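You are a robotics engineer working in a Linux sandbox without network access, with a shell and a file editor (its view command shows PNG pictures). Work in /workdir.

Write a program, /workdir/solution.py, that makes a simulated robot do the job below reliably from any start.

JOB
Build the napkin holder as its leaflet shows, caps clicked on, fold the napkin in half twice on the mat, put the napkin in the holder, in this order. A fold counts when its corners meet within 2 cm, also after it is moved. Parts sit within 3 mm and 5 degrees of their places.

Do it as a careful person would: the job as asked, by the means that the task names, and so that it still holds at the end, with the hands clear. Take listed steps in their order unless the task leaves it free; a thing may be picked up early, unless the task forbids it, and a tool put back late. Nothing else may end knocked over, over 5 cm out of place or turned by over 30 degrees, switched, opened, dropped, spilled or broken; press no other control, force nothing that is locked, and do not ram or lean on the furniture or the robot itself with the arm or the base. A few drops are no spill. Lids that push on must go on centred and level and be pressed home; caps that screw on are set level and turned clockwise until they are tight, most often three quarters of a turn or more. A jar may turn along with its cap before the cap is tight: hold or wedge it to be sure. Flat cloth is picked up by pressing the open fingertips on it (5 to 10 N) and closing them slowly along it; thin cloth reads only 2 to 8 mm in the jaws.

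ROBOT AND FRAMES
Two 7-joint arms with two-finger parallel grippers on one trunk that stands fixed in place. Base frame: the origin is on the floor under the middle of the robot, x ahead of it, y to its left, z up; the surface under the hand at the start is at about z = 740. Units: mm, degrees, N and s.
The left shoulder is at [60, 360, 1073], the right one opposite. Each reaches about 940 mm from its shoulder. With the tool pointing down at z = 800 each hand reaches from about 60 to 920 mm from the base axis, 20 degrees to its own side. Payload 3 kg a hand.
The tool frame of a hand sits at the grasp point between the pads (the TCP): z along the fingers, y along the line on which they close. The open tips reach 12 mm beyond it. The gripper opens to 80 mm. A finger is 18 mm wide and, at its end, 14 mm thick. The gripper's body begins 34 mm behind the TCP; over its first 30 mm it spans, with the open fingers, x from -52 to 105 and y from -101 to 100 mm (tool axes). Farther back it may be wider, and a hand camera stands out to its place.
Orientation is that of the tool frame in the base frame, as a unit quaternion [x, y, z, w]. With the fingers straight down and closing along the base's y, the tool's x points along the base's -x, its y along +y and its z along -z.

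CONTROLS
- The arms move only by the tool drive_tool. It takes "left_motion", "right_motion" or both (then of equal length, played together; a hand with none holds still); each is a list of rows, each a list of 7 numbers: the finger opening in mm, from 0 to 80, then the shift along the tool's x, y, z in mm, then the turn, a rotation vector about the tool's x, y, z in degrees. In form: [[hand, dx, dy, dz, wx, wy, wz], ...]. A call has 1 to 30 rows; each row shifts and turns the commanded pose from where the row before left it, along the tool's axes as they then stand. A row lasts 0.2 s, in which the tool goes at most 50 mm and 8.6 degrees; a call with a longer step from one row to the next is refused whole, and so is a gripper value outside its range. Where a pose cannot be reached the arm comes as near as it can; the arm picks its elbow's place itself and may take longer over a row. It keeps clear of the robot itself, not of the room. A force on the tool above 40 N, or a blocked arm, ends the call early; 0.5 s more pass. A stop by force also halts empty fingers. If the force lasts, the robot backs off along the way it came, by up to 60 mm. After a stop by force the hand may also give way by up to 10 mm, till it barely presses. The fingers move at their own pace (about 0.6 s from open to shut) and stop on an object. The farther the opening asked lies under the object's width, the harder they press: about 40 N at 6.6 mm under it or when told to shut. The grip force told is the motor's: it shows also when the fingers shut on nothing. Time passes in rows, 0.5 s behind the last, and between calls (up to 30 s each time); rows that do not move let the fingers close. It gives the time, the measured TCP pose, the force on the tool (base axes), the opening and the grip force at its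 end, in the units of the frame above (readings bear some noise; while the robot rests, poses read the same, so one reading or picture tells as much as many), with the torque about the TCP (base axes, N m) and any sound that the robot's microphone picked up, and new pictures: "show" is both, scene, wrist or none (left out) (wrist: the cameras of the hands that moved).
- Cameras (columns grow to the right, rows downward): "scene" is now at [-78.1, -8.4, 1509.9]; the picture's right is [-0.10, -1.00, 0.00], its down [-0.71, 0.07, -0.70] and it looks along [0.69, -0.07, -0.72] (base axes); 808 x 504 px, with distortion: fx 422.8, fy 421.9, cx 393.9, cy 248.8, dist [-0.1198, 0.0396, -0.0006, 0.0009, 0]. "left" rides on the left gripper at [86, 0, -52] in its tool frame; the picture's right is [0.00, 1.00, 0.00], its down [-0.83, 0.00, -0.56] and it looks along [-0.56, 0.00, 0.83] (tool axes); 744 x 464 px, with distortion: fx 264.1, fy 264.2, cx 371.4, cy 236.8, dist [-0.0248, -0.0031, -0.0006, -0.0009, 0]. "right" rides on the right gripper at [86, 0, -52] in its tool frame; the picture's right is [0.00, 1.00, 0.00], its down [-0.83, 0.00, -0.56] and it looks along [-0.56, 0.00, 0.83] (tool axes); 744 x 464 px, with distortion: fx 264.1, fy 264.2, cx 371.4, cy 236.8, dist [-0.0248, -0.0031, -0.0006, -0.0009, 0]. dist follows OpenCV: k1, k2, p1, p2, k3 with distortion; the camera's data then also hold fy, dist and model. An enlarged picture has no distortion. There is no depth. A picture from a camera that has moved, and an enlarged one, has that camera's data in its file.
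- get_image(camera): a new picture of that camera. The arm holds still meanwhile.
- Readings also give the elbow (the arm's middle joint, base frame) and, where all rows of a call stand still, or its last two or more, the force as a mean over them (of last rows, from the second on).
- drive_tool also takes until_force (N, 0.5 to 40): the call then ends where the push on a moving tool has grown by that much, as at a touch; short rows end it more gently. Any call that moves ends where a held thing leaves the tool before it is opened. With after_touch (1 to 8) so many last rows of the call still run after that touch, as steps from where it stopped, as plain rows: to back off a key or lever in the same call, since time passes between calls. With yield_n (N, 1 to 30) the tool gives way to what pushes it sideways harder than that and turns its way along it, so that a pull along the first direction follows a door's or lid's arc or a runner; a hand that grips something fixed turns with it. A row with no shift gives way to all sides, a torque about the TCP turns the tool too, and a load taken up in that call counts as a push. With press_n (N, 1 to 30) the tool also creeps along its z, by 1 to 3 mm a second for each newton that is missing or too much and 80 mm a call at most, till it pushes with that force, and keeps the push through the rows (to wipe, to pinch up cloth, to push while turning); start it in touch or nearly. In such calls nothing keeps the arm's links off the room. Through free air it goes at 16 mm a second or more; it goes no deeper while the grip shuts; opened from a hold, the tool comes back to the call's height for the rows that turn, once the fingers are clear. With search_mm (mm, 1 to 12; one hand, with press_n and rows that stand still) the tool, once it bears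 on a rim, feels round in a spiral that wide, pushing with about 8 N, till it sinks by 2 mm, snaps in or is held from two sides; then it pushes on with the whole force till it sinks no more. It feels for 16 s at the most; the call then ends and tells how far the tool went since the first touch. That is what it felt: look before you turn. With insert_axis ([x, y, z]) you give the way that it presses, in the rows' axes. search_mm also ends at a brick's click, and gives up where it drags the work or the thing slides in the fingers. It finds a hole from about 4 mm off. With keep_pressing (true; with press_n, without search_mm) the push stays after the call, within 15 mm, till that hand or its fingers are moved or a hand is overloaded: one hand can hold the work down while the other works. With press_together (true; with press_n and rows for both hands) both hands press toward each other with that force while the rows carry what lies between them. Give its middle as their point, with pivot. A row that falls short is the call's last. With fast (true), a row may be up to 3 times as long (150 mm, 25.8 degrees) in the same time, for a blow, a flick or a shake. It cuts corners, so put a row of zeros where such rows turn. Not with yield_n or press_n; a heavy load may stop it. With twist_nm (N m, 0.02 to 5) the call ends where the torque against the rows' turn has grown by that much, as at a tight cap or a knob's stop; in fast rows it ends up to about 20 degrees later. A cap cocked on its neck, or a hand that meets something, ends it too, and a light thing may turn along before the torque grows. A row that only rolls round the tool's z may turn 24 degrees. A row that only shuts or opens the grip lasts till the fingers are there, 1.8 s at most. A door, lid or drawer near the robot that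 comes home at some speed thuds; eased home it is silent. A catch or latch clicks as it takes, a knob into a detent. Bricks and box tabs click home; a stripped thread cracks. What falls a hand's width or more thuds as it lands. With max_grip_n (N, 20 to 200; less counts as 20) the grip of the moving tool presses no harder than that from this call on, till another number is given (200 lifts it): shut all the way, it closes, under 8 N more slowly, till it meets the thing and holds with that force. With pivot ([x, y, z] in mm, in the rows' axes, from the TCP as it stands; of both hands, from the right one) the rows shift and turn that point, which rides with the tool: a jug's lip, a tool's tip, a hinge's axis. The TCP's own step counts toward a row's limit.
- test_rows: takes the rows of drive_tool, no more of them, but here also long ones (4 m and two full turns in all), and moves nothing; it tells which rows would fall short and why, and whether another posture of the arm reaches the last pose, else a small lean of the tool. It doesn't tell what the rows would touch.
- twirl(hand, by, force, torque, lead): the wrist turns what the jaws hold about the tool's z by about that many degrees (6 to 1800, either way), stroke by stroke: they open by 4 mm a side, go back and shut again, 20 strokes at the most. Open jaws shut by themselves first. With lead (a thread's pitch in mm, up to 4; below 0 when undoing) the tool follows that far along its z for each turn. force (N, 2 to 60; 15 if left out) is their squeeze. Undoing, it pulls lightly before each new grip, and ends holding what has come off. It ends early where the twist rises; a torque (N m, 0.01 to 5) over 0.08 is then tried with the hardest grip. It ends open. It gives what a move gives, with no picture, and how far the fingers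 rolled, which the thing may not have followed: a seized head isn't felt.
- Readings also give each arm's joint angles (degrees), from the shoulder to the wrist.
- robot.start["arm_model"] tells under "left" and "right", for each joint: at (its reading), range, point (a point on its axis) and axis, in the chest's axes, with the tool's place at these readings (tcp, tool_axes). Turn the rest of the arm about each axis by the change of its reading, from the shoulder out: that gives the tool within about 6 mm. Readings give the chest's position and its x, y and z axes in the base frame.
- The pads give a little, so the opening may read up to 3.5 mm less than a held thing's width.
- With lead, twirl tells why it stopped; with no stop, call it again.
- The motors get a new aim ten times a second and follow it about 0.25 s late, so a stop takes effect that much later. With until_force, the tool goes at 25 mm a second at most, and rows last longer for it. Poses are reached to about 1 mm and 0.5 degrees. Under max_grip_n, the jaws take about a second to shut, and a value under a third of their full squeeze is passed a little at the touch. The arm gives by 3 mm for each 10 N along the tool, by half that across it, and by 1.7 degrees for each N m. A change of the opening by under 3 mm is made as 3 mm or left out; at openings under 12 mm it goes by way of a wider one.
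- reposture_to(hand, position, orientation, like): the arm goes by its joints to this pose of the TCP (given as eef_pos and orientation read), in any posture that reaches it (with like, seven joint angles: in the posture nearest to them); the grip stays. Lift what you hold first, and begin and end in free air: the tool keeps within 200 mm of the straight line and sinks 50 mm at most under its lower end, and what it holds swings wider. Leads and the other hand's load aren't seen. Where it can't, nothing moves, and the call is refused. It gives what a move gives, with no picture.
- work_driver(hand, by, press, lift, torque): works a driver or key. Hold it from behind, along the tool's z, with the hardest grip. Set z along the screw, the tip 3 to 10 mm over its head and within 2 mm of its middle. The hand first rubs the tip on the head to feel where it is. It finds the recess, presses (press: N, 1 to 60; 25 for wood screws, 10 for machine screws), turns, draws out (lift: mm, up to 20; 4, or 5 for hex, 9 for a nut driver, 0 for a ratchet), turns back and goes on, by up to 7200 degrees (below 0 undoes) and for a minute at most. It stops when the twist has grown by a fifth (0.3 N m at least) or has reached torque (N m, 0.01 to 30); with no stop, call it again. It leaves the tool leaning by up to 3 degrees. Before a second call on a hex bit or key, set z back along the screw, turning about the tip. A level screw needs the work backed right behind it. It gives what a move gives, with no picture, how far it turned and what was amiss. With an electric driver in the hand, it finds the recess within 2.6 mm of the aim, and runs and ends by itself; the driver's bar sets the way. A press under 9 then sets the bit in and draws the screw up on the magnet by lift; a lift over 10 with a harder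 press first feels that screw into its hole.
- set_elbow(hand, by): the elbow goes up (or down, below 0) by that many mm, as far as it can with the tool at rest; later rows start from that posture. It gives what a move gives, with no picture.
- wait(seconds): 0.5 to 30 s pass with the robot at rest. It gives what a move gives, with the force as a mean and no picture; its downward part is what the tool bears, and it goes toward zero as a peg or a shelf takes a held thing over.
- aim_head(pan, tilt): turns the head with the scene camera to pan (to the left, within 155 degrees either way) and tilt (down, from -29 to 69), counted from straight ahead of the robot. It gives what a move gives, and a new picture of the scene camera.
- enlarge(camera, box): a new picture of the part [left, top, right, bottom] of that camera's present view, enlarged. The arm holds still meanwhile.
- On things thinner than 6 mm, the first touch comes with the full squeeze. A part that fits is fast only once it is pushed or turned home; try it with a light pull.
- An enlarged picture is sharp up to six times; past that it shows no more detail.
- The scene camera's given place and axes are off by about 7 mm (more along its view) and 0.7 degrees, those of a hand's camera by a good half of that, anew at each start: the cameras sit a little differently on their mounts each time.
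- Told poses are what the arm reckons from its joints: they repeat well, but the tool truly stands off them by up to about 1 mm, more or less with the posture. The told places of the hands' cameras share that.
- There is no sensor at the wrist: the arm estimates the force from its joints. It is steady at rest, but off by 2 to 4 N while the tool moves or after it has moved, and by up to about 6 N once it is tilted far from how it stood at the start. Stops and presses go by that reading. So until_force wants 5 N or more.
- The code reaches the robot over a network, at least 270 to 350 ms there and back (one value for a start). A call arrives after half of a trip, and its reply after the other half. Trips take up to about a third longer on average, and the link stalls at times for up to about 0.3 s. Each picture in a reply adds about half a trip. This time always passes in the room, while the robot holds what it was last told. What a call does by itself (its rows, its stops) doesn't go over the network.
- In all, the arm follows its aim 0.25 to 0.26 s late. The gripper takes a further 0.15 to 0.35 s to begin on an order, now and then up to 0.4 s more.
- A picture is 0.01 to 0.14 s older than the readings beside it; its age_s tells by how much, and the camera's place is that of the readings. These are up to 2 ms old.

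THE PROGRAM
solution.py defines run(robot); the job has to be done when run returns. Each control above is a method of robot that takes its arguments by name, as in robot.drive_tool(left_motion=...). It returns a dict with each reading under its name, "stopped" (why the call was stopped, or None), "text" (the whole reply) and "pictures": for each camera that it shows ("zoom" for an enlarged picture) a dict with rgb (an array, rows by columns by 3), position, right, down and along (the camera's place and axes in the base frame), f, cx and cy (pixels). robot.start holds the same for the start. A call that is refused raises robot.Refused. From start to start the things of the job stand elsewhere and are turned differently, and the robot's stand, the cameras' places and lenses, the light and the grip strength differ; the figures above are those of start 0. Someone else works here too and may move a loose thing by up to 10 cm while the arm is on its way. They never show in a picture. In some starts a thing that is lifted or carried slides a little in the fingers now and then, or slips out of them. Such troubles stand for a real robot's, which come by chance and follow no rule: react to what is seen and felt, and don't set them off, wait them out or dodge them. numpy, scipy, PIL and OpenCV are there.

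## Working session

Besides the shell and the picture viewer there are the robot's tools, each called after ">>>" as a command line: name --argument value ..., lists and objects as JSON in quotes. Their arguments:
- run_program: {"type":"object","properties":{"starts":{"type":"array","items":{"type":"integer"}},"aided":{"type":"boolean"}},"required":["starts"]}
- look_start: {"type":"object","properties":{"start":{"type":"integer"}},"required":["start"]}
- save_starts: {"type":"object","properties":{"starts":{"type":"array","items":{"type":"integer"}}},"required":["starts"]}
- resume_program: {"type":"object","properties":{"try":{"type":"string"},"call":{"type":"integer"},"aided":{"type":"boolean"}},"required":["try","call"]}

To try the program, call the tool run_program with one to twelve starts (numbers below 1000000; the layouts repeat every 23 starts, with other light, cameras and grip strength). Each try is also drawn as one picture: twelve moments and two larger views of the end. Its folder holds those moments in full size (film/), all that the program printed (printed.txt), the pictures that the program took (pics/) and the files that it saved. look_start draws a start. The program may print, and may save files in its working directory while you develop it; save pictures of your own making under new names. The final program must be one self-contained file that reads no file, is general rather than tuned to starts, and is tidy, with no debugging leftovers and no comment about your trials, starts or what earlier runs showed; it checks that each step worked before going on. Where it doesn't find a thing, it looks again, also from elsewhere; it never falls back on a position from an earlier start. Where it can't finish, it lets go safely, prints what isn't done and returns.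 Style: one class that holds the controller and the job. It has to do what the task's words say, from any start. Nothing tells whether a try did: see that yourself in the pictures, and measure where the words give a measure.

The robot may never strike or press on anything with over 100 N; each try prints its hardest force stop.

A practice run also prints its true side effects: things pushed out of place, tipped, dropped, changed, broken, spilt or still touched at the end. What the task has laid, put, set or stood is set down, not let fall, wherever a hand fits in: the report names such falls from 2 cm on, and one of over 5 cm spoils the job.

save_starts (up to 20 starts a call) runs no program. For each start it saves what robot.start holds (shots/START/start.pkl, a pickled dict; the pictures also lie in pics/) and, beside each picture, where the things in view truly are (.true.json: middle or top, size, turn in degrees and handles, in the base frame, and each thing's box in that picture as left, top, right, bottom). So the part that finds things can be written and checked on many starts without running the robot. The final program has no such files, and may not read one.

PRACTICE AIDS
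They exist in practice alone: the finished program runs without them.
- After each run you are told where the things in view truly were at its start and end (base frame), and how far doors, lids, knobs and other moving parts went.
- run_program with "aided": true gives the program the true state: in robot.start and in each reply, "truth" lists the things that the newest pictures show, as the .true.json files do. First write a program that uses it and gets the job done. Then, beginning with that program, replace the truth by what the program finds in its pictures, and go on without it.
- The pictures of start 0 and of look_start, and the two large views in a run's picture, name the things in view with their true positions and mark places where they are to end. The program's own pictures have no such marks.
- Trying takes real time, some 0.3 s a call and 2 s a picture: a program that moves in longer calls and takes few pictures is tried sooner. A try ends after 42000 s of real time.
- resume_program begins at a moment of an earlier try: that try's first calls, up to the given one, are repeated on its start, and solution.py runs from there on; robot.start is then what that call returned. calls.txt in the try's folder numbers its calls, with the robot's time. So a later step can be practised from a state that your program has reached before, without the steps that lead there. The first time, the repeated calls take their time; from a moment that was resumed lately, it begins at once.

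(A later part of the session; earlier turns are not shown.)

```bash
cd /workdir; cat src/34_napkin.py
```

```text
    # ------------------------------------------------------------ the napkin

    def see_napkin(self):
        """Measures the napkin's corners from above, and the first time also the mat."""
        for attempt in range(2):
            if self.napkin is None or attempt:
                spotted = (find_napkin(masked(view, grown(self.built_boxes(), 15)), (600, 200), (340, 480)) for view in self.overviews())
                self.napkin = next((found[0] for found in spotted if found), self.napkin)
            if self.napkin is None:
                break
            middle = self.napkin.mean(0)
            for view in self.views('left', middle - (40, 0, 0), heights=(1070,)):
                self.holder_has_moved(view)
                view = masked(view, grown(self.built_boxes(), 3))
                self.mat = find_mat(view) if self.mat is None else self.mat
                found = find_napkin(view, middle[:2], 330)
                if found and self.mat is not None:
                    self.napkin = found[0]
                    return found[1]
        raise Trouble("the napkin isn't found")

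    def sheets(self):
        """For each way to face the napkin: a frame in its middle with y along a mid line, and its half sizes."""
        for k in range(4):
            a, b, c, d = np.roll(self.napkin, k, 0)
            along, across = (b + c - a - d) / 2, (c + d - a - b) / 2
            yield frame(self.napkin.mean(0), spin(bearing(across) - 90)), norm(along) / 2, norm(across) / 2

    def insets_on(self, sheet, insets):
        """How far inside the sheet's sides each hand takes it."""
        return {hand: insets[0] if SIDE[hand] * sheet[:3, 1] @ self.open_side > 0.7 else insets[1] for hand in HANDS}

    def grip_on(self, sheet, width, insets=HOLDING):
        """The frame between the hands on the sheet's y axis, and half their distance."""
        left, right = (width - inset for inset in self.insets_on(sheet, insets).values())
        return sheet @ frame((0, (left - right) / 2, 0)), (left + right) / 2

    def room_for_cloth(self, outline):
        """How far an outline on the table keeps from the holder and from the table's rim."""
        points = (outline + (np.roll(outline, -1, 0) - outline) * np.linspace(0, 1, 7)[:-1, None, None]).reshape(-1, 3)
        holder = np.abs(apply(inverse(self.holder), points)[:, :2]).max(1).min() - BASE_HALF
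        return min(holder, outline[:, 0].min() - TABLE_FRONT, self.mat[1, 3] + MAT_HALF + 100 - outline[:, 1].max())

    def plan_press(self, hand, spots, motions, obstacles):
        """The cost and pose for a hand to press on one of these spots, the first being best, and follow the motions."""
        options = []
        for (rank, spot), lean, yaw in itertools.product(enumerate(spots), (0, 10, 20, 28), range(-180, 180, 30)):
            pose = tool(at(spot, TABLE + 14 + 0.4 * lean), yaw, lean, bearing(spot - shoulder(hand)))
            effort = max(strain(hand, motion @ pose) for motion in (motions[0], motions[-1]))
            options.append((rank + lean / 5 + effort / 5 + abs(twist(hand, motions[len(motions) // 2] @ pose)) / 100, pose))
        return cheapest(options, lambda pose: max(crowding(motion @ pose, 20, obstacles) + strain(hand, motion @ pose) / 50
                                                  for motion in motions), enough=4)

    def plan_pinch(self):
        """Where to pinch the next crease, and how to slide the napkin first if the hands can't get at it.
        Returns one of the sheets, and the hands' ways for sliding or None."""
        obstacles, options = self.obstacles(), []
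        room = min(self.room_for_cloth(self.napkin), 12) - 2
        for sheet, length, width in self.sheets():
            for angle in range(-100, 101, 10):
                yaw = wrap(yaw_of(sheet) + angle)
                if width > 1.5 * length or abs(yaw) > 45:
                    continue
                for dx, dy in itertools.product(range(-300, 61, 20), range(-120, 121, 20)):
                    distance = pair_distance(frame(sheet[:3, 3] + (dx, dy, 0), spin(yaw)), width - HOLDING[1])
                    effort = 3 + abs(angle) / 15 + np.hypot(dx, dy) / 60 + (max(0, distance - 735) / 15) ** 2
                    if distance < (765 if any((angle, dx, dy)) else 785):
                        options.append(((yaw / 25) ** 2 + effort * any((angle, dx, dy)),
                                        dict(sheet=sheet, length=length, width=width, angle=angle, shift=vec(dx, dy, 0))))

        def extra_cost(option):
            sheet, length, width = option['sheet'], option['length'], option['width']
            motions = slide(sheet[:3, 3], option['shift'], option['angle'])
            grip, half = self.grip_on(sheet, width)
            cost = pair_cost(hand_pair(motions[-1] @ grip, half, 13), 50, obstacles)
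            if cost == np.inf or not (option['angle'] or option['shift'].any()):
                return cost
            if any(self.room_for_cloth(apply(motion, self.napkin)) < room for motion in motions):
                return np.inf
            option['ways'] = {}
            for hand in HANDS:
                if self.folds:
                    end = np.sign(sheet[1, 0]) * SIDE[hand]
                    spots = [(end * (length - inset), 0, 0) for inset in (30, 55)]
                else:
                    spots = [(back - length, SIDE[hand] * (width - inset), 0) for back in (25, 65) for inset in (25, 55, 85)]
                effort, pose = self.plan_press(hand, apply(sheet, spots), motions, obstacles)
                if pose is None:
                    return np.inf
                cost, option['ways'][hand] = cost + effort, [motion @ pose for motion in motions]
            return cost + max(arms_cost(dict(zip(HANDS, poses))) for poses in zip(*option['ways'].values()))

        _, option = cheapest(options, extra_cost, enough=6)
        if option is None:
            corner, middle = min(self.napkin, key=lambda corner: corner[0]), self.napkin.mean(0)
            motions = slide(middle, vec(min(380 - corner[0], -20), np.clip(self.mat[1, 3] + 30 - middle[1], -80, 80), 0), 0)
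            _, pose = self.plan_press('left', [corner + 40 * unit(middle - corner)], motions, obstacles)
            if pose is None or corner[0] < 340:
                raise Trouble("the hands can't get at the napkin")
            return None, {'left': [motion @ pose for motion in motions]}
        return (option['sheet'], option['length'], option['width']), option.get('ways')

    def hover_over_napkin(self, poses, opening):
        """Brings the hands over these poses. Returns whether the napkin still lies where it was measured."""
        self.grip = dict.fromkeys(HANDS, float(opening))
        if len(poses) > 1:
            apart = poses['left'][:3, 3] - poses['right'][:3, 3]
            spread = unit(apart) * max(0, 150 - norm(apart) / 2)
            self.travel({hand: within_reach(hand, raised(shifted(pose, SIDE[hand] * spread), TRAVEL)) for hand, pose in poses.items()})
            for hand in HANDS:
                self.swing_elbow(hand, 50)
            self.move({hand: [raised(pose, HOVER + 15)] for hand, pose in poses.items()})
        else:
            self.travel({hand: raised(pose, HOVER + 15) for hand, pose in poses.items()})
        others = {hand: moved_boxes(self.pose(other), hand_boxes(opening)) for hand, other in zip(HANDS, HANDS[::-1])}
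        return all(napkin_lies_at(masked(self.look(hand), grown(self.built_boxes() + others[hand], 5)), self.napkin) for hand in poses)

    def drag(self, ways):
        """Slides the napkin with the fingertips pressed on it."""
        if not self.hover_over_napkin({hand: way[0] for hand, way in ways.items()}, 20):
            return
        self.move({hand: [shifted(way[0], (0, 0, 25)), shifted(way[0], (0, 0, 3))] for hand, way in ways.items()}, step=20)
        self.hold_still(ways, 5, press_n=4)
        self.drive({hand: [raised(pose, self.pose(hand)[2, 3]) for pose in way[1:]] for hand, way in ways.items()}, step=20, press_n=4)
        motion = ways['left'][-1] @ inverse(ways['left'][0])
        self.napkin = apply(motion, self.napkin)
        self.crease, self.open_side = motion[:3, :3] @ self.crease, motion[:3, :3] @ self.open_side
        self.rise(HANDS, 860)

    def plan_stow(self, half):
        """Where to release the napkin in the holder, to which side of the hands it is to lie, and their path."""
        obstacles, options = self.obstacles(above=TABLE + FLOOR + 9), []
        square = frame(at(self.holder[:3, 3], TABLE + FLOOR), spin(wrap(yaw_of(self.holder), 90)))
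        for way, aside, lowest in itertools.product((1, -1), range(-8, 9, 4), range(16, 53, 4)):
            release = square @ frame((-way * 70, aside, 0))
            path = [(ahead, max(height, lowest)) for ahead, height in HOLDER_PATH]
            options.append((lowest + (max(0, pair_distance(release, half) - 740) / 15) ** 2, (release, way, path)))
        _, option = cheapest(options, lambda option: path_cost(*option, half, obstacles), enough=40)
        if option is None:
            raise Trouble("the hands can't reach into the holder")
        return option

    def plan_lay(self, half):
        """Where on the mat to release the folded napkin, and to which side of the hands it is to lie."""
        obstacles, options = self.obstacles(), []
        for way, yaw in itertools.product((1, -1), range(-50, 51, 10)):
            later = (yaw / 30) ** 2 + 100 * (way < 0) if self.folds else ((abs(yaw) - 25) / 9) ** 2 + 100 * (way > 0)
            for x, y in itertools.product(range(-130, 131, 10), repeat=2):
                release = frame(apply(self.mat, (x, y, 0)), spin(yaw)) @ frame((-way * sum(SPAN) / 2, 0, 0))
                overhang = np.abs(apply(inverse(self.mat), cloth_outline(release, way, half))[:, :2]).max() - MAT_HALF
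                distance = pair_distance(release, half)
                if overhang < 25 and (distance < 790 or not self.folds):
                    cost = (max(0, overhang + 8) / 6) ** 2 + (max(0, distance - 740) / 15) ** 2 + distance / 200
                    cost += (max(0, pair_distance(release, half, way * MAT_PATH[0][0]) - 760) / 40) ** 2
                    options.append((later + cost, (release, way)))

        def extra_cost(option):
            room = self.room_for_cloth(cloth_outline(*option, half, MAT_PATH[0][0]))
            if room < 12:
                return np.inf
            return path_cost(*option, MAT_PATH, half, obstacles) + (max(0, 45 - room) / 6) ** 2

        _, option = cheapest(options, extra_cost, enough=30)
        if option is None:
            raise Trouble('there is no room on the mat')
        return option

    def move_pair(self, stations, half, hands=HANDS, **options):
        """Takes the hands through stations of (frame on the table, ahead, height)."""
        pairs = [hand_pair(grip, half, height, ahead) for grip, ahead, height in stations]
        self.move({hand: [pair[hand] for pair in pairs] for hand in hands}, **options)

    def fit_to_edges(self, grip, half, insets, ends, trust=False):
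        """Corrects the hands' places by a close look from each at the napkin's side under the fingers and at its
        ends, which should lie so far ahead. With `trust`, half of these edges may be unclear."""
        self.move_pair([(grip, 0, 50)], half, step=20)
        places = []
        for hand, inset in self.insets_on(grip, insets).items():
            view, place = masked(self.look(hand), grown(self.built_boxes(), 2)), grip @ frame((0, SIDE[hand] * half, 0))
            sides = [edge_offset(view, place @ frame((-np.sign(end) * 29, SIDE[hand] * inset, 0), spin(90 * SIDE[hand])), 19) for end in ends]
            beyond = [edge_offset(view, place @ frame((end, SIDE[hand] * (inset - 26), 0), spin(180 * (end < 0))), 18) for end in ends]
            if (sides + beyond).count(None) > trust * len(ends):
                raise Trouble("the napkin's edge isn't where it was")
            ahead = np.mean([np.sign(end) * offset for end, offset in zip(ends, beyond)]) if None not in beyond else 0
            places.append(apply(place, (ahead, SIDE[hand] * min(side or 0 for side in sides), 0)))
        left, right = places
        return frame((left + right) / 2, spin(bearing(left - right) - 90)), norm(left - right) / 2

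    def press_on(self, grip, half):
        self.move_pair([(grip, 0, 20)], half, step=20, tolerance=2.5)
        self.move_pair([(grip, 0, 16)], half, step=5, tolerance=2.5)
        self.hold_still(HANDS, 4, press_n=7, keep_pressing=True)

    def gather(self, hands, *openings):
        """Moves the jaws slowly to these openings in turn while the fingertips press on the cloth."""
        for opening in openings:
            for _ in range(3):
                ramps = {hand: np.linspace(self.grip[hand], opening, 1 + max(1, round(abs(self.grip[hand] - opening) / 4.2))) for hand in hands}
                count = max(map(len, ramps.values()))
                rows = {hand + '_motion': [[float(w)] + [0] * 6 for w in np.pad(ramp, (2, count + 1 - len(ramp)), 'edge')] for hand, ramp in ramps.items()}
                stopped = self.call('drive_tool', **rows, press_n=7, keep_pressing=True)['stopped']
                self.grip.update({hand: float(np.clip(self.width(hand), opening, 80) if stopped else opening) for hand in hands})
                if not stopped:
                    break
            else:
                raise Trouble("the jaws don't gather the cloth")

    def pinch_one_layer(self, grip, half):
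        """Raises a ridge along the open napkin's mid line with both hands, and takes it."""
        self.press_on(grip, half)
        self.gather(HANDS, 26, 0)
        if min(map(self.width, HANDS)) < 1:
            self.gather(HANDS, 50)
            self.misses += 1
            raise Trouble("the jaws don't hold the napkin")
        return grip, half

    def pinch_two_layers(self, grip, half, insets):
        """Raises a ridge along the folded napkin's mid line. Its closed side is lifted first, so that the lower layer
        rises on the open side too. The hands then take the ridge anew by its faces, which keeps the layers even."""
        hold, spread = self.grip_on(grip, half, np.subtract(HOLDING, insets))
        first, second = sorted(HANDS, key=lambda hand: SIDE[hand] * grip[:3, 1] @ self.open_side)
        self.press_on(grip, half)
        self.gather([first], 26, 16)
        self.move_pair([(grip, 0, 24)], half, [first], step=8)
        self.set_grip([first], 30)
        if self.clamp([first], hold, spread, 18, self.holds_cloth):
            self.gather([second], 26, 16)
            self.move_pair([(hold, 0, 21)], spread, [first], step=6)
            self.move_pair([(grip, 0, 24)], half, [second], step=8)
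            self.set_grip(HANDS, 30)
            if self.clamp(HANDS, hold, spread, 18, self.holds_four_layers):
                return hold, spread + TAUT
        self.press_on(hold, spread)
        self.gather(HANDS, 72)
        self.misses += 1
        raise Trouble("the ridge doesn't hold all the layers")

    def clamp(self, hands, grip, half, height, holds):
        """Lowers the open jaws round a ridge or crease, clear of the table, shuts them slowly on its faces and
        lifts it a little. Returns whether they hold it as they should and keep it; if not, they open again."""
        wide = int(self.grip[hands[0]])
        self.move_pair([(grip, 0, 23)], half, hands, step=8)
        self.move_pair([(grip, 0, height)], half, hands, step=4)
        rows = [[opening] + [0] * 6 for opening in (*range(wide - 6, 11, -6), 2, 2, 2)]
        self.call('drive_tool', **{hand + '_motion': rows for hand in hands})
        self.grip.update(dict.fromkeys(hands, 2.0))
        taken = {hand: self.width(hand) for hand in hands}
        if all(map(holds, hands)):
            self.move_pair([(grip, 0, 36)], half, hands, step=8)
            if all(holds(hand) and self.width(hand) > taken[hand] - 0.9 for hand in hands):
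                return True
            self.move_pair([(grip, 0, 21)], half, hands, step=4)
        self.set_grip(hands, wide)
        return False

    def holds_four_layers(self, hand):
        """Whether the jaws read four layers. Where these are joined by a fold, the jaws may squeeze them flat instead."""
        if self.pose(hand)[:3, 0] @ self.open_side > 0:
            return 3.6 < self.width(hand) < 7
        return 3.3 < self.width(hand) < 7 or self.reading[hand + '_finger_force'] > 25

    def holds_cloth(self, hand):
        return self.grip[hand] < 3 and self.width(hand) > 1 and self.reading[hand + '_finger_force'] > 1.2

    def take_crease(self):
        """Takes the last crease, which bulges up from the mat, with both hands."""
        self.see_napkin()
        sheet, length, width = max((s for s in self.sheets() if s[0][0, 0] > 0), key=lambda s: abs(s[0][:3, 0] @ self.crease))
        way = -np.sign(sheet[:3, 0] @ self.crease)
        grip, half = self.grip_on(sheet @ frame((-way * (length - CREASE_DEPTH), 0, 0)), width)
        if pair_cost(hand_pair(grip, half, 16), 42, self.obstacles()) == np.inf:
            raise Trouble("the hands can't get at the crease")
        in_place = self.hover_over_napkin(hand_pair(grip, half, 0), 42)
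        grip, half = self.fit_to_edges(grip, half, HOLDING, [-way * CREASE_DEPTH], trust=in_place)
        for height in (18, 16.5, 18):
            if self.clamp(HANDS, grip, half, height, self.holds_four_layers if self.folds == 2 else self.holds_cloth):
                return grip, half + TAUT
        raise Trouble("the jaws don't hold all the layers")

    def carry_cloth(self, grip, half, goal, height):
        """Lifts the held napkin till it hangs free, and carries it over to this frame on the table."""
        if self.pose('left')[2, 3] < TABLE + 110:
            self.move_pair([(grip, 0, 110), (grip, 0, height)], half, step=15, tolerance=6)
        motions = slide(grip[:3, 3], at(goal[:3, 3] - grip[:3, 3], 0), wrap(yaw_of(goal) - yaw_of(grip)))
        self.move_pair([(motion @ grip, 0, height) for motion in motions[1:]], half, step=18)
        self.open_side = motions[-1][:3, :3] @ self.open_side

    def lay_cloth(self, half, release, way, path):
        """Lays the hanging napkin down along the path, opens the jaws and lifts the hands."""
        stations = [(release, way * ahead, height) for ahead, height in path]
        self.move_pair(stations[:1], half, step=18)
        self.hold_still(HANDS, 3)
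        if not all(map(self.holds_cloth, HANDS)):
            raise Trouble('the napkin has slipped from the jaws')
        self.move_pair([station for station in stations[1:] if abs(station[1]) > 25], half, step=12)
        self.move_pair([station for station in stations[1:] if abs(station[1]) <= 25], half, step=6)
        self.set_grip(HANDS, 12)
        self.move_pair([(release, 0, path[-1][1] + 24)], half, step=5, opening=30)
        self.napkin, self.crease = cloth_outline(release, way, half), -way * release[:3, 0]
        self.rise(HANDS, 870)

    def lay_on_mat(self, grip, half, release, way):
        self.carry_cloth(grip, half, release @ frame((way * MAT_PATH[0][0], 0, 0)), 205)
        self.lay_cloth(half, release, way, MAT_PATH)

    def fold(self):
        """Lifts the napkin by its mid line and lays it down doubled. After a miss, it tries nearer the edges."""
        insets = vec(*GATHERING[self.folds]) / (1 + self.misses % 2)
        for _ in range(6):
            self.see_napkin()
            chosen, ways = self.plan_pinch()
            if ways:
                self.drag(ways)
                continue
            sheet, length, width = chosen
            if self.hover_over_napkin(hand_pair(*self.grip_on(sheet, width, insets), 0), 50):
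                break
        else:
            raise Trouble("the napkin can't be brought within reach")
        release, way = self.plan_lay(self.grip_on(sheet, width)[1])
        grip, half = self.fit_to_edges(*self.grip_on(sheet, width, insets), insets, (-length, length), trust=True)
        grip, half = self.pinch_two_layers(grip, half, insets) if self.folds else self.pinch_one_layer(grip, half)
        self.lay_on_mat(grip, half, release, way)
        self.folds, self.misses = self.folds + 1, 0
        if self.folds == 1:
            self.open_side = -self.crease

    def lies_folded(self):
        """Whether the napkin's outline is a clean rectangle of the size that its folds should give it."""
        return self.see_napkin() > 0.85 and has_sides(self.napkin, NAPKIN / 2, NAPKIN / self.folds)

    def lay_again(self):
        """Lifts an untidy fold by its crease, which lets the layers hang straight, and lays it on the mat anew."""
        grip, half = self.take_crease()
        self.lay_on_mat(grip, half, *self.plan_lay(half))

    def lies_in_holder(self, view):
        """Whether this view shows a square of cloth within the holder's walls, as large as the folded napkin with its bulge."""
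        places, cloth, _ = napkin_plan(masked(view, grown(self.built_boxes()[1:], 3)), self.holder[:2, 3], 220, TABLE + FLOOR)
        spots, side = np.float32(apply(inverse(self.holder), places[cloth])[:, :2]), NAPKIN / 2 + 6
        return cloth.any() and np.abs(spots).max() < POST_AT and has_sides(cv2.boxPoints(cv2.minAreaRect(spots)), side, side)

    def stow(self):
        """Takes the folded napkin by its last crease and lays it into the holder."""
        self.measure_holder('right')
        grip, half = self.take_crease()
        for _ in range(4):
            release, way, path = self.plan_stow(half)
            start = raised(release @ frame((way * path[0][0], 0, 0)), TABLE)
            self.carry_cloth(grip, half, start, 255)
            grip = start
            if not any(self.holder_has_moved(self.look(hand)) for hand in HANDS):
                break
        self.lay_cloth(half, release, way, path)
        self.stowed = any(map(self.lies_in_holder, self.views('right', self.holder[:3, 3], heights=(1000,))))
        if not self.stowed:
            raise Trouble("the napkin doesn't lie in the holder")

    def fold_and_stow(self):
        for folds in (1, 2):
            self.persist(self.fold, lambda: self.folds == folds, 10)
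            self.persist(self.lay_again, self.lies_folded, 3)
            self.tidy_folds = folds
        self.persist(self.stow, lambda: self.stowed, 4)
```

```bash
cd /workdir; cat src/00_head.py src/30_job.py src/39_run.py
```

```text
"""Builds the napkin holder, folds the napkin twice on the mat and lays it in the holder."""
import contextlib
import functools
import itertools

import cv2
import numpy as np
from scipy import ndimage
from scipy.spatial.transform import Rotation

HANDS = ('left', 'right')
SIDE = {'left': 1, 'right': -1}
DOWN = np.diag([-1.0, 1.0, -1.0])
TABLE, TABLE_FRONT, MAT_HALF = 740.0, 285.0, 205.0

# The kit, in mm. Heights count from the underside of each part.
BASE_HALF, FLOOR, POST_AT, POST_HALF, POST_TOP, PEG_TOP = 123.0, 8.0, 110.1, 12.0, 48.0, 56.0
PANEL_HALF, PANEL_THICK, PANEL_HIGH, RACK_FLOOR = 103.0, 6.0, 39.0, 4.0
CAP_RADIUS, CAP_SIDE, CAP_HIGH = 10.8, 11.0, 20.0

# Colours as (log R/B, log G*G/(R*B)), once the camera's cast is taken out.
COLOURS = {'table': (-0.09, 0.31), 'wood': (0.61, 0.17), 'mat': (0.60, -0.08),
           'blue': (-0.27, 0.13), 'white': (0.05, 0.01), 'check': (-0.18, -0.09)}

# The arms: limits of reach and wrist turn, and heights of the TCP.
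MOST_STRETCH, MOST_TWIST = 705.0, 146.0
TRAVEL, HOVER = 900.0, 835.0

# How far inside the napkin's sides the hands gather one layer, gather two, and hold a crease: on the open side of
# its first fold, and on any other. Each hand then draws a crease of several layers outward by TAUT.
GATHERING, HOLDING, TAUT = ((16.0, 16.0), (12.0, 3.0)), (12.0, 17.0), 3.0
NAPKIN, CREASE_DEPTH = 336.0, 11.0

# The hands lay the hanging napkin down along a path of (ahead, height). It starts shallow, so that the free edges
# trail instead of tucking under. A low drag at the end draws the layers even. The cloth then covers SPAN ahead.
DRAG = ((24, 16), (3, 16), (0, 19))
MAT_PATH = ((255, 178), (238, 161), (180, 145), (140, 124), (92, 86), (50, 48), (34, 22)) + DRAG
HOLDER_PATH = ((140, 185), (162, 178), (158, 162), (118, 146), (86, 120), (54, 84), (28, 46), (14, 22), (3, 16), (0, 19))
SPAN = (-15, 152)


# ---------------------------------------------------------------- the job

class Trouble(Exception):
    """A step didn't work."""


class Misfit(Trouble):
    """A part is still held, but doesn't sit in the fingers as it should or doesn't go in."""


class NapkinJob:
    def __init__(self, robot):
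        self.robot = robot
        self.reading = dict(robot.start)
        self.grip = dict.fromkeys(HANDS, 80.0)
        self.mount = {}
        self.cast = dict.fromkeys(HANDS + ('scene',), np.zeros(2))
        self.holder = self.leaflet = self.rack = self.fallen_cap = self.mat = self.napkin = None
        self.seated, self.capped, self.clicked = set(), set(), set()
        self.loose_panels, self.loose_caps, self.doubts = [], [], []
        self.held, self.snaps = {}, 0
        self.folds, self.tidy_folds, self.misses, self.stowed = 0, 0, 0, False
        self.crease = self.open_side = np.zeros(3)

    # ------------------------------------------------------------ moving

    def call(self, control, **arguments):
        reply = getattr(self.robot, control)(**arguments)
        self.reading.update(reply)
        self.snaps += 'snap' in str(reply.get('heard'))
        return reply

    def pose(self, hand):
        return frame(self.reading[hand + '_eef_pos'], Rotation.from_quat(self.reading[hand + '_orientation']).as_matrix())

    def width(self, hand):
        return self.reading[hand + '_width']

    def drive(self, ways, step=40.0, opening=None, **options):
        """Moves the hands in step with each other through their lists of poses, and the jaws to `opening` meanwhile."""
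        points = {hand: [way_point(hand, self.pose(hand))] for hand in ways}
        count = 0
        for goals in zip(*ways.values()):
            legs = {hand: way_point(hand, goal) - points[hand][-1] for hand, goal in zip(ways, goals)}
            rows = 1 + int(max(max(norm(leg[:3]) / step, (abs(leg[3]) + norm(leg[4:])) / 8) for leg in legs.values()))
            for hand, leg in legs.items():
                points[hand] += [points[hand][-1] + leg * k / rows for k in range(1, rows + 1)]
            count += rows
        openings = {hand: np.linspace(self.grip[hand], self.grip[hand] if opening is None else opening, count + 1)[1:] for hand in ways}
        self.grip.update({hand: float(openings[hand][-1]) for hand in ways})
        for first in range(0, count, 30):
            motions = {hand + '_motion': motion_rows(points[hand][first:first + 31], openings[hand][first:]) for hand in ways}
            reply = self.call('drive_tool', **motions, **options)
            if reply['stopped']:
                break
        return reply

    def move(self, ways, step=40.0, tolerance=4.0, **options):
        """Like drive, but the hands have to get there. Cloth that settles in the jaws doesn't stop them."""
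        for _ in range(3):
            stopped = self.drive(ways, step, **options)['stopped']
            if stopped and (self.held or 'left the tool' not in stopped):
                raise Trouble(f'a move was stopped: {stopped}')
            misfits = np.max([[misfit(self.pose(hand), goal) for goal in way] for hand, way in ways.items()], axis=0)
            ways = {hand: way[misfits[:, 0].argmin() if stopped else -1:] for hand, way in ways.items()}
            if misfits[-1].max() < tolerance:
                return
        if np.any(misfits[-1] > (tolerance + 4, tolerance + 2)):
            raise Trouble('a hand fell short of its goal')

    def travel(self, goals, **options):
        """Takes the hands up, across and down to their goals."""
        ways = {}
        for hand, goal in goals.items():
            start = self.pose(hand)
            low = TRAVEL if norm(start[:2, 3] - goal[:2, 3]) > 30 or misfit(start, goal)[1] > 10 else 0
            ways[hand] = [raised(start, max(start[2, 3], low)), raised(goal, max(goal[2, 3], low)), goal]
        self.move(ways, **options)

    def hold_still(self, hands, rows=1, **options):
        return self.call('drive_tool', **{hand + '_motion': [[self.grip[hand]] + [0] * 6] * rows for hand in hands}, **options)

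    def set_grip(self, hands, opening):
        self.grip.update(dict.fromkeys(hands, float(opening)))
        self.hold_still(hands, 2)

    def rise(self, hands, z=HOVER):
        """Draws the hands straight up, slowly at first."""
        low = [hand for hand in hands if self.pose(hand)[2, 3] < z - 5]
        if low:
            self.move({hand: [raised(self.pose(hand), z)] for hand in low}, step=15)

    def swing_elbow(self, hand, swing):
        """Gives the arm a posture with the upper arm turned outward by about this angle; the tool ends where it is."""
        angles, pose = self.reading[hand + '_joint angles'], self.pose(hand)
        if angles[1] < 0 or not -20 < angles[2] - swing < 40:
            inward = -SIDE[hand] * bearing(pose[:3, 3] - shoulder(hand))
            like = (inward - 0.7 * swing, 35, swing, angles[3], -0.6 * swing, angles[5], twist(hand, pose) - 45 + 0.4 * swing)
            with contextlib.suppress(self.robot.Refused):
                self.call('reposture_to', hand=hand, position=self.reading[hand + '_eef_pos'],
                          orientation=self.reading[hand + '_orientation'], like=[float(angle) for angle in like])

    def park(self, *hands):
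        rests = {hand: tool((480, 700 * SIDE[hand], 1020), 0) for hand in hands}
        away = {hand: rest for hand, rest in rests.items() if misfit(self.pose(hand), rest)[0] > 20}
        if away:
            self.travel(away)
        for hand in away:
            self.swing_elbow(hand, 15)

    def make_room_for(self, hand):
        self.park(*(other for other in HANDS if other != hand))

    # ------------------------------------------------------------ looking

    def look(self, camera):
        picture = self.call('get_image', camera=camera)['pictures'][camera]
        tint = tints(picture['rgb'])
        self.cast[camera] = colour_cast(tint, self.cast[camera])
        tint[..., :2] -= self.cast[camera]
        view = dict(picture, tint=tint, smooth=cv2.GaussianBlur(np.float32(picture['rgb']), (0, 0), 0.6),
                    camera=nudged(camera_pose(picture), self.mount.get(camera, np.zeros(6))),
                    covered=np.zeros(tint.shape[:2], np.float32))
        if camera == 'scene':
            return view
        view.update(tool=self.pose(camera), opening=self.width(camera))
        view = masked(view, moved_boxes(view['tool'], grown(hand_boxes(0)[6:7], 4)))
        view['body'] = view['covered']
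        return masked(view, moved_boxes(view['tool'], grown(finger_boxes(view['opening']), 4)))

    def views(self, hand, point, yaw=0.0, heights=(930, 1060)):
        """Views of a place from above, then from higher up and from either side."""
        self.make_room_for(hand)
        for aside, z in [(0, z) for z in heights] + [(130, heights[-1]), (-130, heights[-1])]:
            place = at(point, z) + spin(yaw) @ (0.3 * (865 - z), aside, 0)
            self.travel({hand: within_reach(hand, tool(place, yaw))})
            yield self.look(hand)

    def overviews(self):
        """Views of the table from the head, with the hands out of the way."""
        self.park(*HANDS)
        for pan, tilt in ((0, 47), (-22, 50), (22, 50), (0, 60)):
            self.call('aim_head', pan=pan, tilt=tilt)
            yield self.look('scene')

    def track_holder(self, view, spans=(8, 8, 2, 0.4)):
        """The holder's pose in this view if it is about where it was, else None."""
        pose, support = track(view, holder_outline(self.seated, self.capped), self.holder, spans, tilt=0.3)
        if support < 0.72:
            return None
        self.holder = levelled(pose, TABLE)
        return frame(pose[:3, 3], self.holder[:3, :3])

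    def spot_holder(self, view):
        """Takes the holder's rough place from a view that shows it anywhere."""
        rough = find_holder(view)
        if rough is not None:
            before = 0 if self.holder is None else yaw_of(self.holder)
            self.holder = frame(rough[:3, 3], spin(before + wrap(yaw_of(rough) - before, 90)))
        return rough is not None

    def follow_holder(self, view):
        """Whether this view shows the holder, where it was or elsewhere. Its place is then taken from the view."""
        before = self.holder
        if self.track_holder(view, (8, 8, 2, 2)) is not None:
            return True
        if self.spot_holder(view) and self.track_holder(view, (20, 20, 2, 4)) is not None:
            return True
        self.holder = before
        return False

    def holder_has_moved(self, view):
        """Whether this view shows the holder elsewhere. Only then is its place taken from the view."""
        before = self.holder
        if self.follow_holder(view) and np.greater(misfit(before, self.holder), (7, 3)).any():
            return True
        self.holder = before
        return False

    def measure_holder(self, hand):
        """Looks at the holder from above; the first time, this also calibrates the hand's camera."""
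        self.make_room_for(hand)
        for attempt in range(5):
            if self.holder is None or attempt in (2, 4):
                if not any(self.spot_holder(view) for view in self.overviews()):
                    break
            yaw = wrap(yaw_of(self.holder), 90)
            view = next(self.views(hand, self.holder[:3, 3], yaw, heights=(930 if attempt != 1 else 1000,)))
            if hand in self.mount and self.follow_holder(view):
                return view
            if self.spot_holder(view) and hand not in self.mount:
                mount, pose, support = calibrate(view, self.holder, holder_outline(self.seated, self.capped))
                if support > 0.75 and norm(pose[:2, 3] - view['tool'][:2, 3]) < 180:
                    self.mount[hand], self.holder = mount, levelled(pose, TABLE)
                    return dict(view, camera=nudged(view['camera'], mount))
        raise Trouble("the holder isn't found")

    def built_boxes(self):
        """The holder with what is on it so far."""
        parts = [panel_box(slot_frame(side)) for side in self.seated] + [cap_box(cap_frame(k)) for k in self.capped]
        return moved_boxes(self.holder, holder_boxes() + parts)

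    def leaflet_boxes(self):
        if self.leaflet is None:
            return []
        return [box(self.leaflet @ frame((-3, 0, 0), turn((0, 27, 0))), (0, 1), (-500, 400), (0, 200))]

    def obstacles(self, but=None, above=TABLE):
        """Points on everything over this height that the hands have to keep clear of."""
        boxes = self.built_boxes() + self.leaflet_boxes()
        boxes += [panel_box(pose) for _, pose in self.loose_panels if pose is not but]
        boxes += [cap_box(pose) for pose in self.loose_caps if pose is not but]
        points = surface_points(boxes)
        return points[points[:, 2] > above + 1]

    def ground(self, place):
        """The point on the table or on the holder's floor at this place."""
        return at(place, TABLE + FLOOR * (np.abs(apply(inverse(self.holder), place)[:2]).max() < BASE_HALF))

    def survey(self):
        """Finds the holder, which way its grain runs, and the leaflet that stands behind it."""
        for hand in HANDS:
            view = self.measure_holder(hand)
        if not grain_runs_along_x(view, self.holder):
            self.holder = self.holder @ frame((0, 0, 0), spin(90))
        self.see_caps()

    def see_panels(self, view):
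        """Lists the panels that stand in the rack, as this view shows them."""
        view = masked(view, grown(self.built_boxes(), 3) + self.leaflet_boxes())
        found = []
        for colour in ('blue', 'white'):
            for rough in find_panels(view, colour, view['tool'][:2, 3], 260)[:5]:
                pose, support = track(view, panel_outline(), rough, (8, 3, 1, 2))
                doubted = any(norm(pose[:2, 3] - place[:2]) < 12 for place in self.doubts)
                if support > 0.85 and panel_colour(view, pose) == colour and not doubted:
                    found.append((colour, levelled(pose, TABLE + RACK_FLOOR)))
        self.loose_panels = found

    def panels_in_rack(self, colour, wanted):
        """Looks till it sees so many panels of this colour in the rack, and for the rack too if need be."""
        for attempt in range(2):
            if self.rack is None or attempt:
                near = self.holder[:2, 3] - (0, 200)
                spotted = (find_panels(masked(view, grown(self.built_boxes(), 25)), colour, near, (250, 300))
                           for view in self.overviews())
                self.rack = next((poses[0][:3, 3] for poses in spotted if poses), at(near, TABLE))
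            for view in self.views('right', self.rack, heights=(910, 1000)):
                self.see_panels(view)
                panels = [pose for name, pose in self.loose_panels if name == colour]
                if len(panels) >= wanted:
                    self.rack = np.mean([pose[:3, 3] for _, pose in self.loose_panels], axis=0)
                    return panels
        return panels

    def search(self):
        """For each of several places near the holder: the place, and views of it from all round."""
        for shift in ((0, -60, 0), (0, -260, 0), (-170, -100, 0), (0, 140, 0), (170, -100, 0)):
            place = self.holder[:3, 3] + shift
            yaws = bearing(place - shoulder('right')) + vec(-70, 45, 160)
            yield place, [next(self.views('right', place, yaw, heights=(1030,))) for yaw in yaws]

    def find_stray(self, colour):
        """The pose of a panel that is neither in the rack nor in its slots."""
        known = grown(self.built_boxes()[1:] + [panel_box(pose) for _, pose in self.loose_panels], 2)
        panels = (find_fallen_panel([masked(view, known) for view in views], colour, place) for place, views in self.search())
        return next((panel for panel in panels if panel is not None), None)

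    def caps_in(self, view, middle, half, fallen=False):
        """The caps that stand on the table or on the holder's floor in this part of a view,
        and if asked those that lie on their side."""
        view = masked(view, grown(self.built_boxes()[1:], 1))
        guesses = [(cap_outline, np.eye(4), 0, 0)] + [(lying_cap_outline, ON_ITS_SIDE, yaw, 15) for yaw in range(0, 360 * fallen, 30)]
        found = []
        for rough in find_caps(view, middle, half):
            fits = []
            for outline, posture, yaw, span in guesses:
                pose, support = track(view, outline, frame(self.ground(rough), spin(yaw)), (6, 6, 0.3, span))
                fits.append((support - 0.05 * bool(span), levelled(pose, self.ground(pose[:3, 3])[2]) @ posture))
            support, pose = max(fits, key=lambda pair: pair[0])
            if all(norm(rough[:2] - place[:2]) > 15 for place in self.doubts):
                found.append((support + stands_out_white(view, pose), pose))
        return distinct([pose for score, pose in sorted(found, key=lambda pair: -pair[0]) if score > 1.62], 15)

    def see_caps(self):
        """Lists the loose caps, and notes where the leaflet stands."""
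        middle, wanted = self.holder[:3, 3] + (130, 0, 0), 4 - len(self.capped)
        self.loose_caps = []
        for view in self.views('right', middle, heights=(950, 1040)):
            leaflet = find_leaflet(view, middle)
            self.leaflet = self.leaflet if leaflet is None else leaflet
            self.loose_caps = distinct(self.loose_caps + self.caps_in(view, middle[:2] - (50, 0), (280, 400)), 15)[:wanted]
            if len(self.loose_caps) == wanted and self.leaflet is not None:
                break
        if not self.loose_caps:
            caps = (cap for place, views in self.search() for view in views for cap in self.caps_in(view, place[:2], 240, fallen=True))
            self.loose_caps = [frame(self.ground(apply(cap, (0, 0, CAP_HIGH / 2)))) for cap in itertools.islice(caps, 1)]

    # ------------------------------------------------------------ handling parts

    def pick(self, hand, part, locate, grasp, opening, widths):
        """Takes the part that stands at this pose. `locate(view, pose)` gives its pose in a close view,
        `grasp` is the tool's pose on the part, and `widths` what the jaws should then read."""
        self.make_room_for(hand)
        self.grip[hand] = float(opening)
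        for _ in range(4):
            self.travel({hand: raised(part @ grasp, HOVER)})
            part = locate(self.look(hand), part)
            if misfit(self.pose(hand), raised(part @ grasp, HOVER))[0] < 6:
                break
        else:
            raise Trouble("the part doesn't stay where it is")
        goal = part @ grasp
        self.move({hand: [raised(goal, 822)]}, step=10, tolerance=1.5)
        self.move({hand: [goal]}, step=10, tolerance=1.5, until_force=9)
        self.take(hand, part, widths)
        self.rise([hand], 850)

    def take(self, hand, part, widths):
        """Shuts the jaws on the part at this pose, which should read between these widths."""
        opening, held = self.grip[hand], inverse(self.pose(hand)) @ part
        self.set_grip([hand], 0)
        if not widths[0] < self.width(hand) < widths[1]:
            self.set_grip([hand], opening)
            raise Trouble('the jaws missed the part')
        self.held[hand] = held

    def set_down(self, hand):
        """Lowers the held part till it bears on the middle of the holder's floor, askew to the walls. Returns its pose."""
        self.rise([hand], TRAVEL)
        grasp = inverse(self.held[hand])
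        stances = [frame((0, 0, FLOOR), spin(side + skew)) @ grasp for side in range(0, 360, 90) for skew in (-25, 25)]
        stance = min(stances, key=lambda pose: strain(hand, self.holder @ pose) + misfit(self.pose(hand), self.holder @ pose)[1] / 100)
        for _ in range(3):
            goal = self.holder @ stance
            self.travel({hand: shifted(goal, (0, 0, 100))})
            if self.track_holder(self.look(hand), (8, 8, 2, 2)) is None:
                self.measure_holder(hand)
            if misfit(goal, self.holder @ stance)[0] < 10:
                break
        self.move({hand: [shifted(goal, (0, 0, 45))]}, step=15)
        self.drive({hand: [shifted(goal, (0, 0, -8))]}, step=3, until_force=10)
        return goal @ self.held[hand]

    def line_up(self, hand, shape, above, locate_held=None):
        """Brings the held part to the pose `above` on the holder, by pictures that show both.
        Returns the holder's pose as the last picture shows it."""
        hover = 30
        for _ in range(10):
            self.travel({hand: shifted(self.holder @ above, (0, 0, hover)) @ inverse(self.held[hand])}, step=40 if hover else 12)
            view = self.look(hand)
            if locate_held:
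                self.held[hand] = inverse(view['tool']) @ locate_held(view, view['tool'] @ self.held[hand])
            view = masked(view, grown([shape(view['tool'] @ self.held[hand])], 1))
            holder = self.track_holder(view) if hover else self.track_holder(view, (2.5, 2.5, 1, 0.2))
            if holder is None:
                self.rise([hand], TRAVEL)
                self.measure_holder(hand)
                hover = 30
            elif hover:
                hover = 0
            else:
                return holder
        raise Misfit("the part can't be lined up with the holder")

    def settle(self, hand, goal, tolerance):
        """Corrects the tool till it stands this close to the goal, sideways."""
        for _ in range(6):
            if norm(self.pose(hand)[:2, 3] - goal[:2, 3]) < tolerance:
                break
            self.drive({hand: [goal]}, step=10)

    def loosen(self, hand, opening):
        """Takes the load off the tool, then opens the jaws."""
        for _ in range(4):
            push = self.reading[hand + '_contact_force'][2]
            if push < 5:
                break
            self.drive({hand: [shifted(self.pose(hand), (0, 0, 0.3 * push))]}, step=2)
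        self.set_grip([hand], opening)
        del self.held[hand]

    def let_go(self, hand):
        self.loosen(hand, self.width(hand) + 14)
        self.rise([hand], 850)

    def free_hands(self):
        """Sets down whatever the hands still hold, and lifts them clear."""
        for hand in list(self.held):
            try:
                if self.width(hand) > 3:
                    self.set_down(hand)
                    self.let_go(hand)
            except Trouble as trouble:
                print(trouble)
        self.held.clear()
        holding = list(filter(self.holds_cloth, HANDS))
        if holding:
            self.drive({hand: [raised(self.pose(hand), TABLE + 24)] for hand in holding}, step=12, until_force=10)
            self.set_grip(holding, 36)
        self.rise(HANDS, TRAVEL)

    def persist(self, step, done, tries):
        """Repeats a step till it is done."""
        for _ in range(tries):
            if done():
                return
            try:
                step()
            except (Trouble, self.robot.Refused) as trouble:
                print(trouble)
                self.free_hands()
        if not done():
            raise Trouble('a step failed again and again')

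    # ------------------------------------------------------------ the whole job

    def left_to_do(self):
        counts = ((4 - len(self.seated), 'panel(s) to slot in'), (4 - len(self.clicked), 'cap(s) to click on'),
                  (2 - self.tidy_folds, 'fold(s) to make'), (1 - self.stowed, 'napkin to lay in the holder'))
        return ', '.join(f'{count} {what}' for count, what in counts if count)

    def run(self):
        try:
            self.persist(self.survey, lambda: len(self.mount) == 2, 3)
            self.build()
            self.fold_and_stow()
        except (Trouble, self.robot.Refused) as trouble:
            print(trouble)
        try:
            self.free_hands()
            self.park(*HANDS)
        except (Trouble, self.robot.Refused) as trouble:
            print(trouble)
        print(f'Not done: {self.left_to_do()}.' if self.left_to_do() else 'Done.')


def run(robot):
    NapkinJob(robot).run()
```

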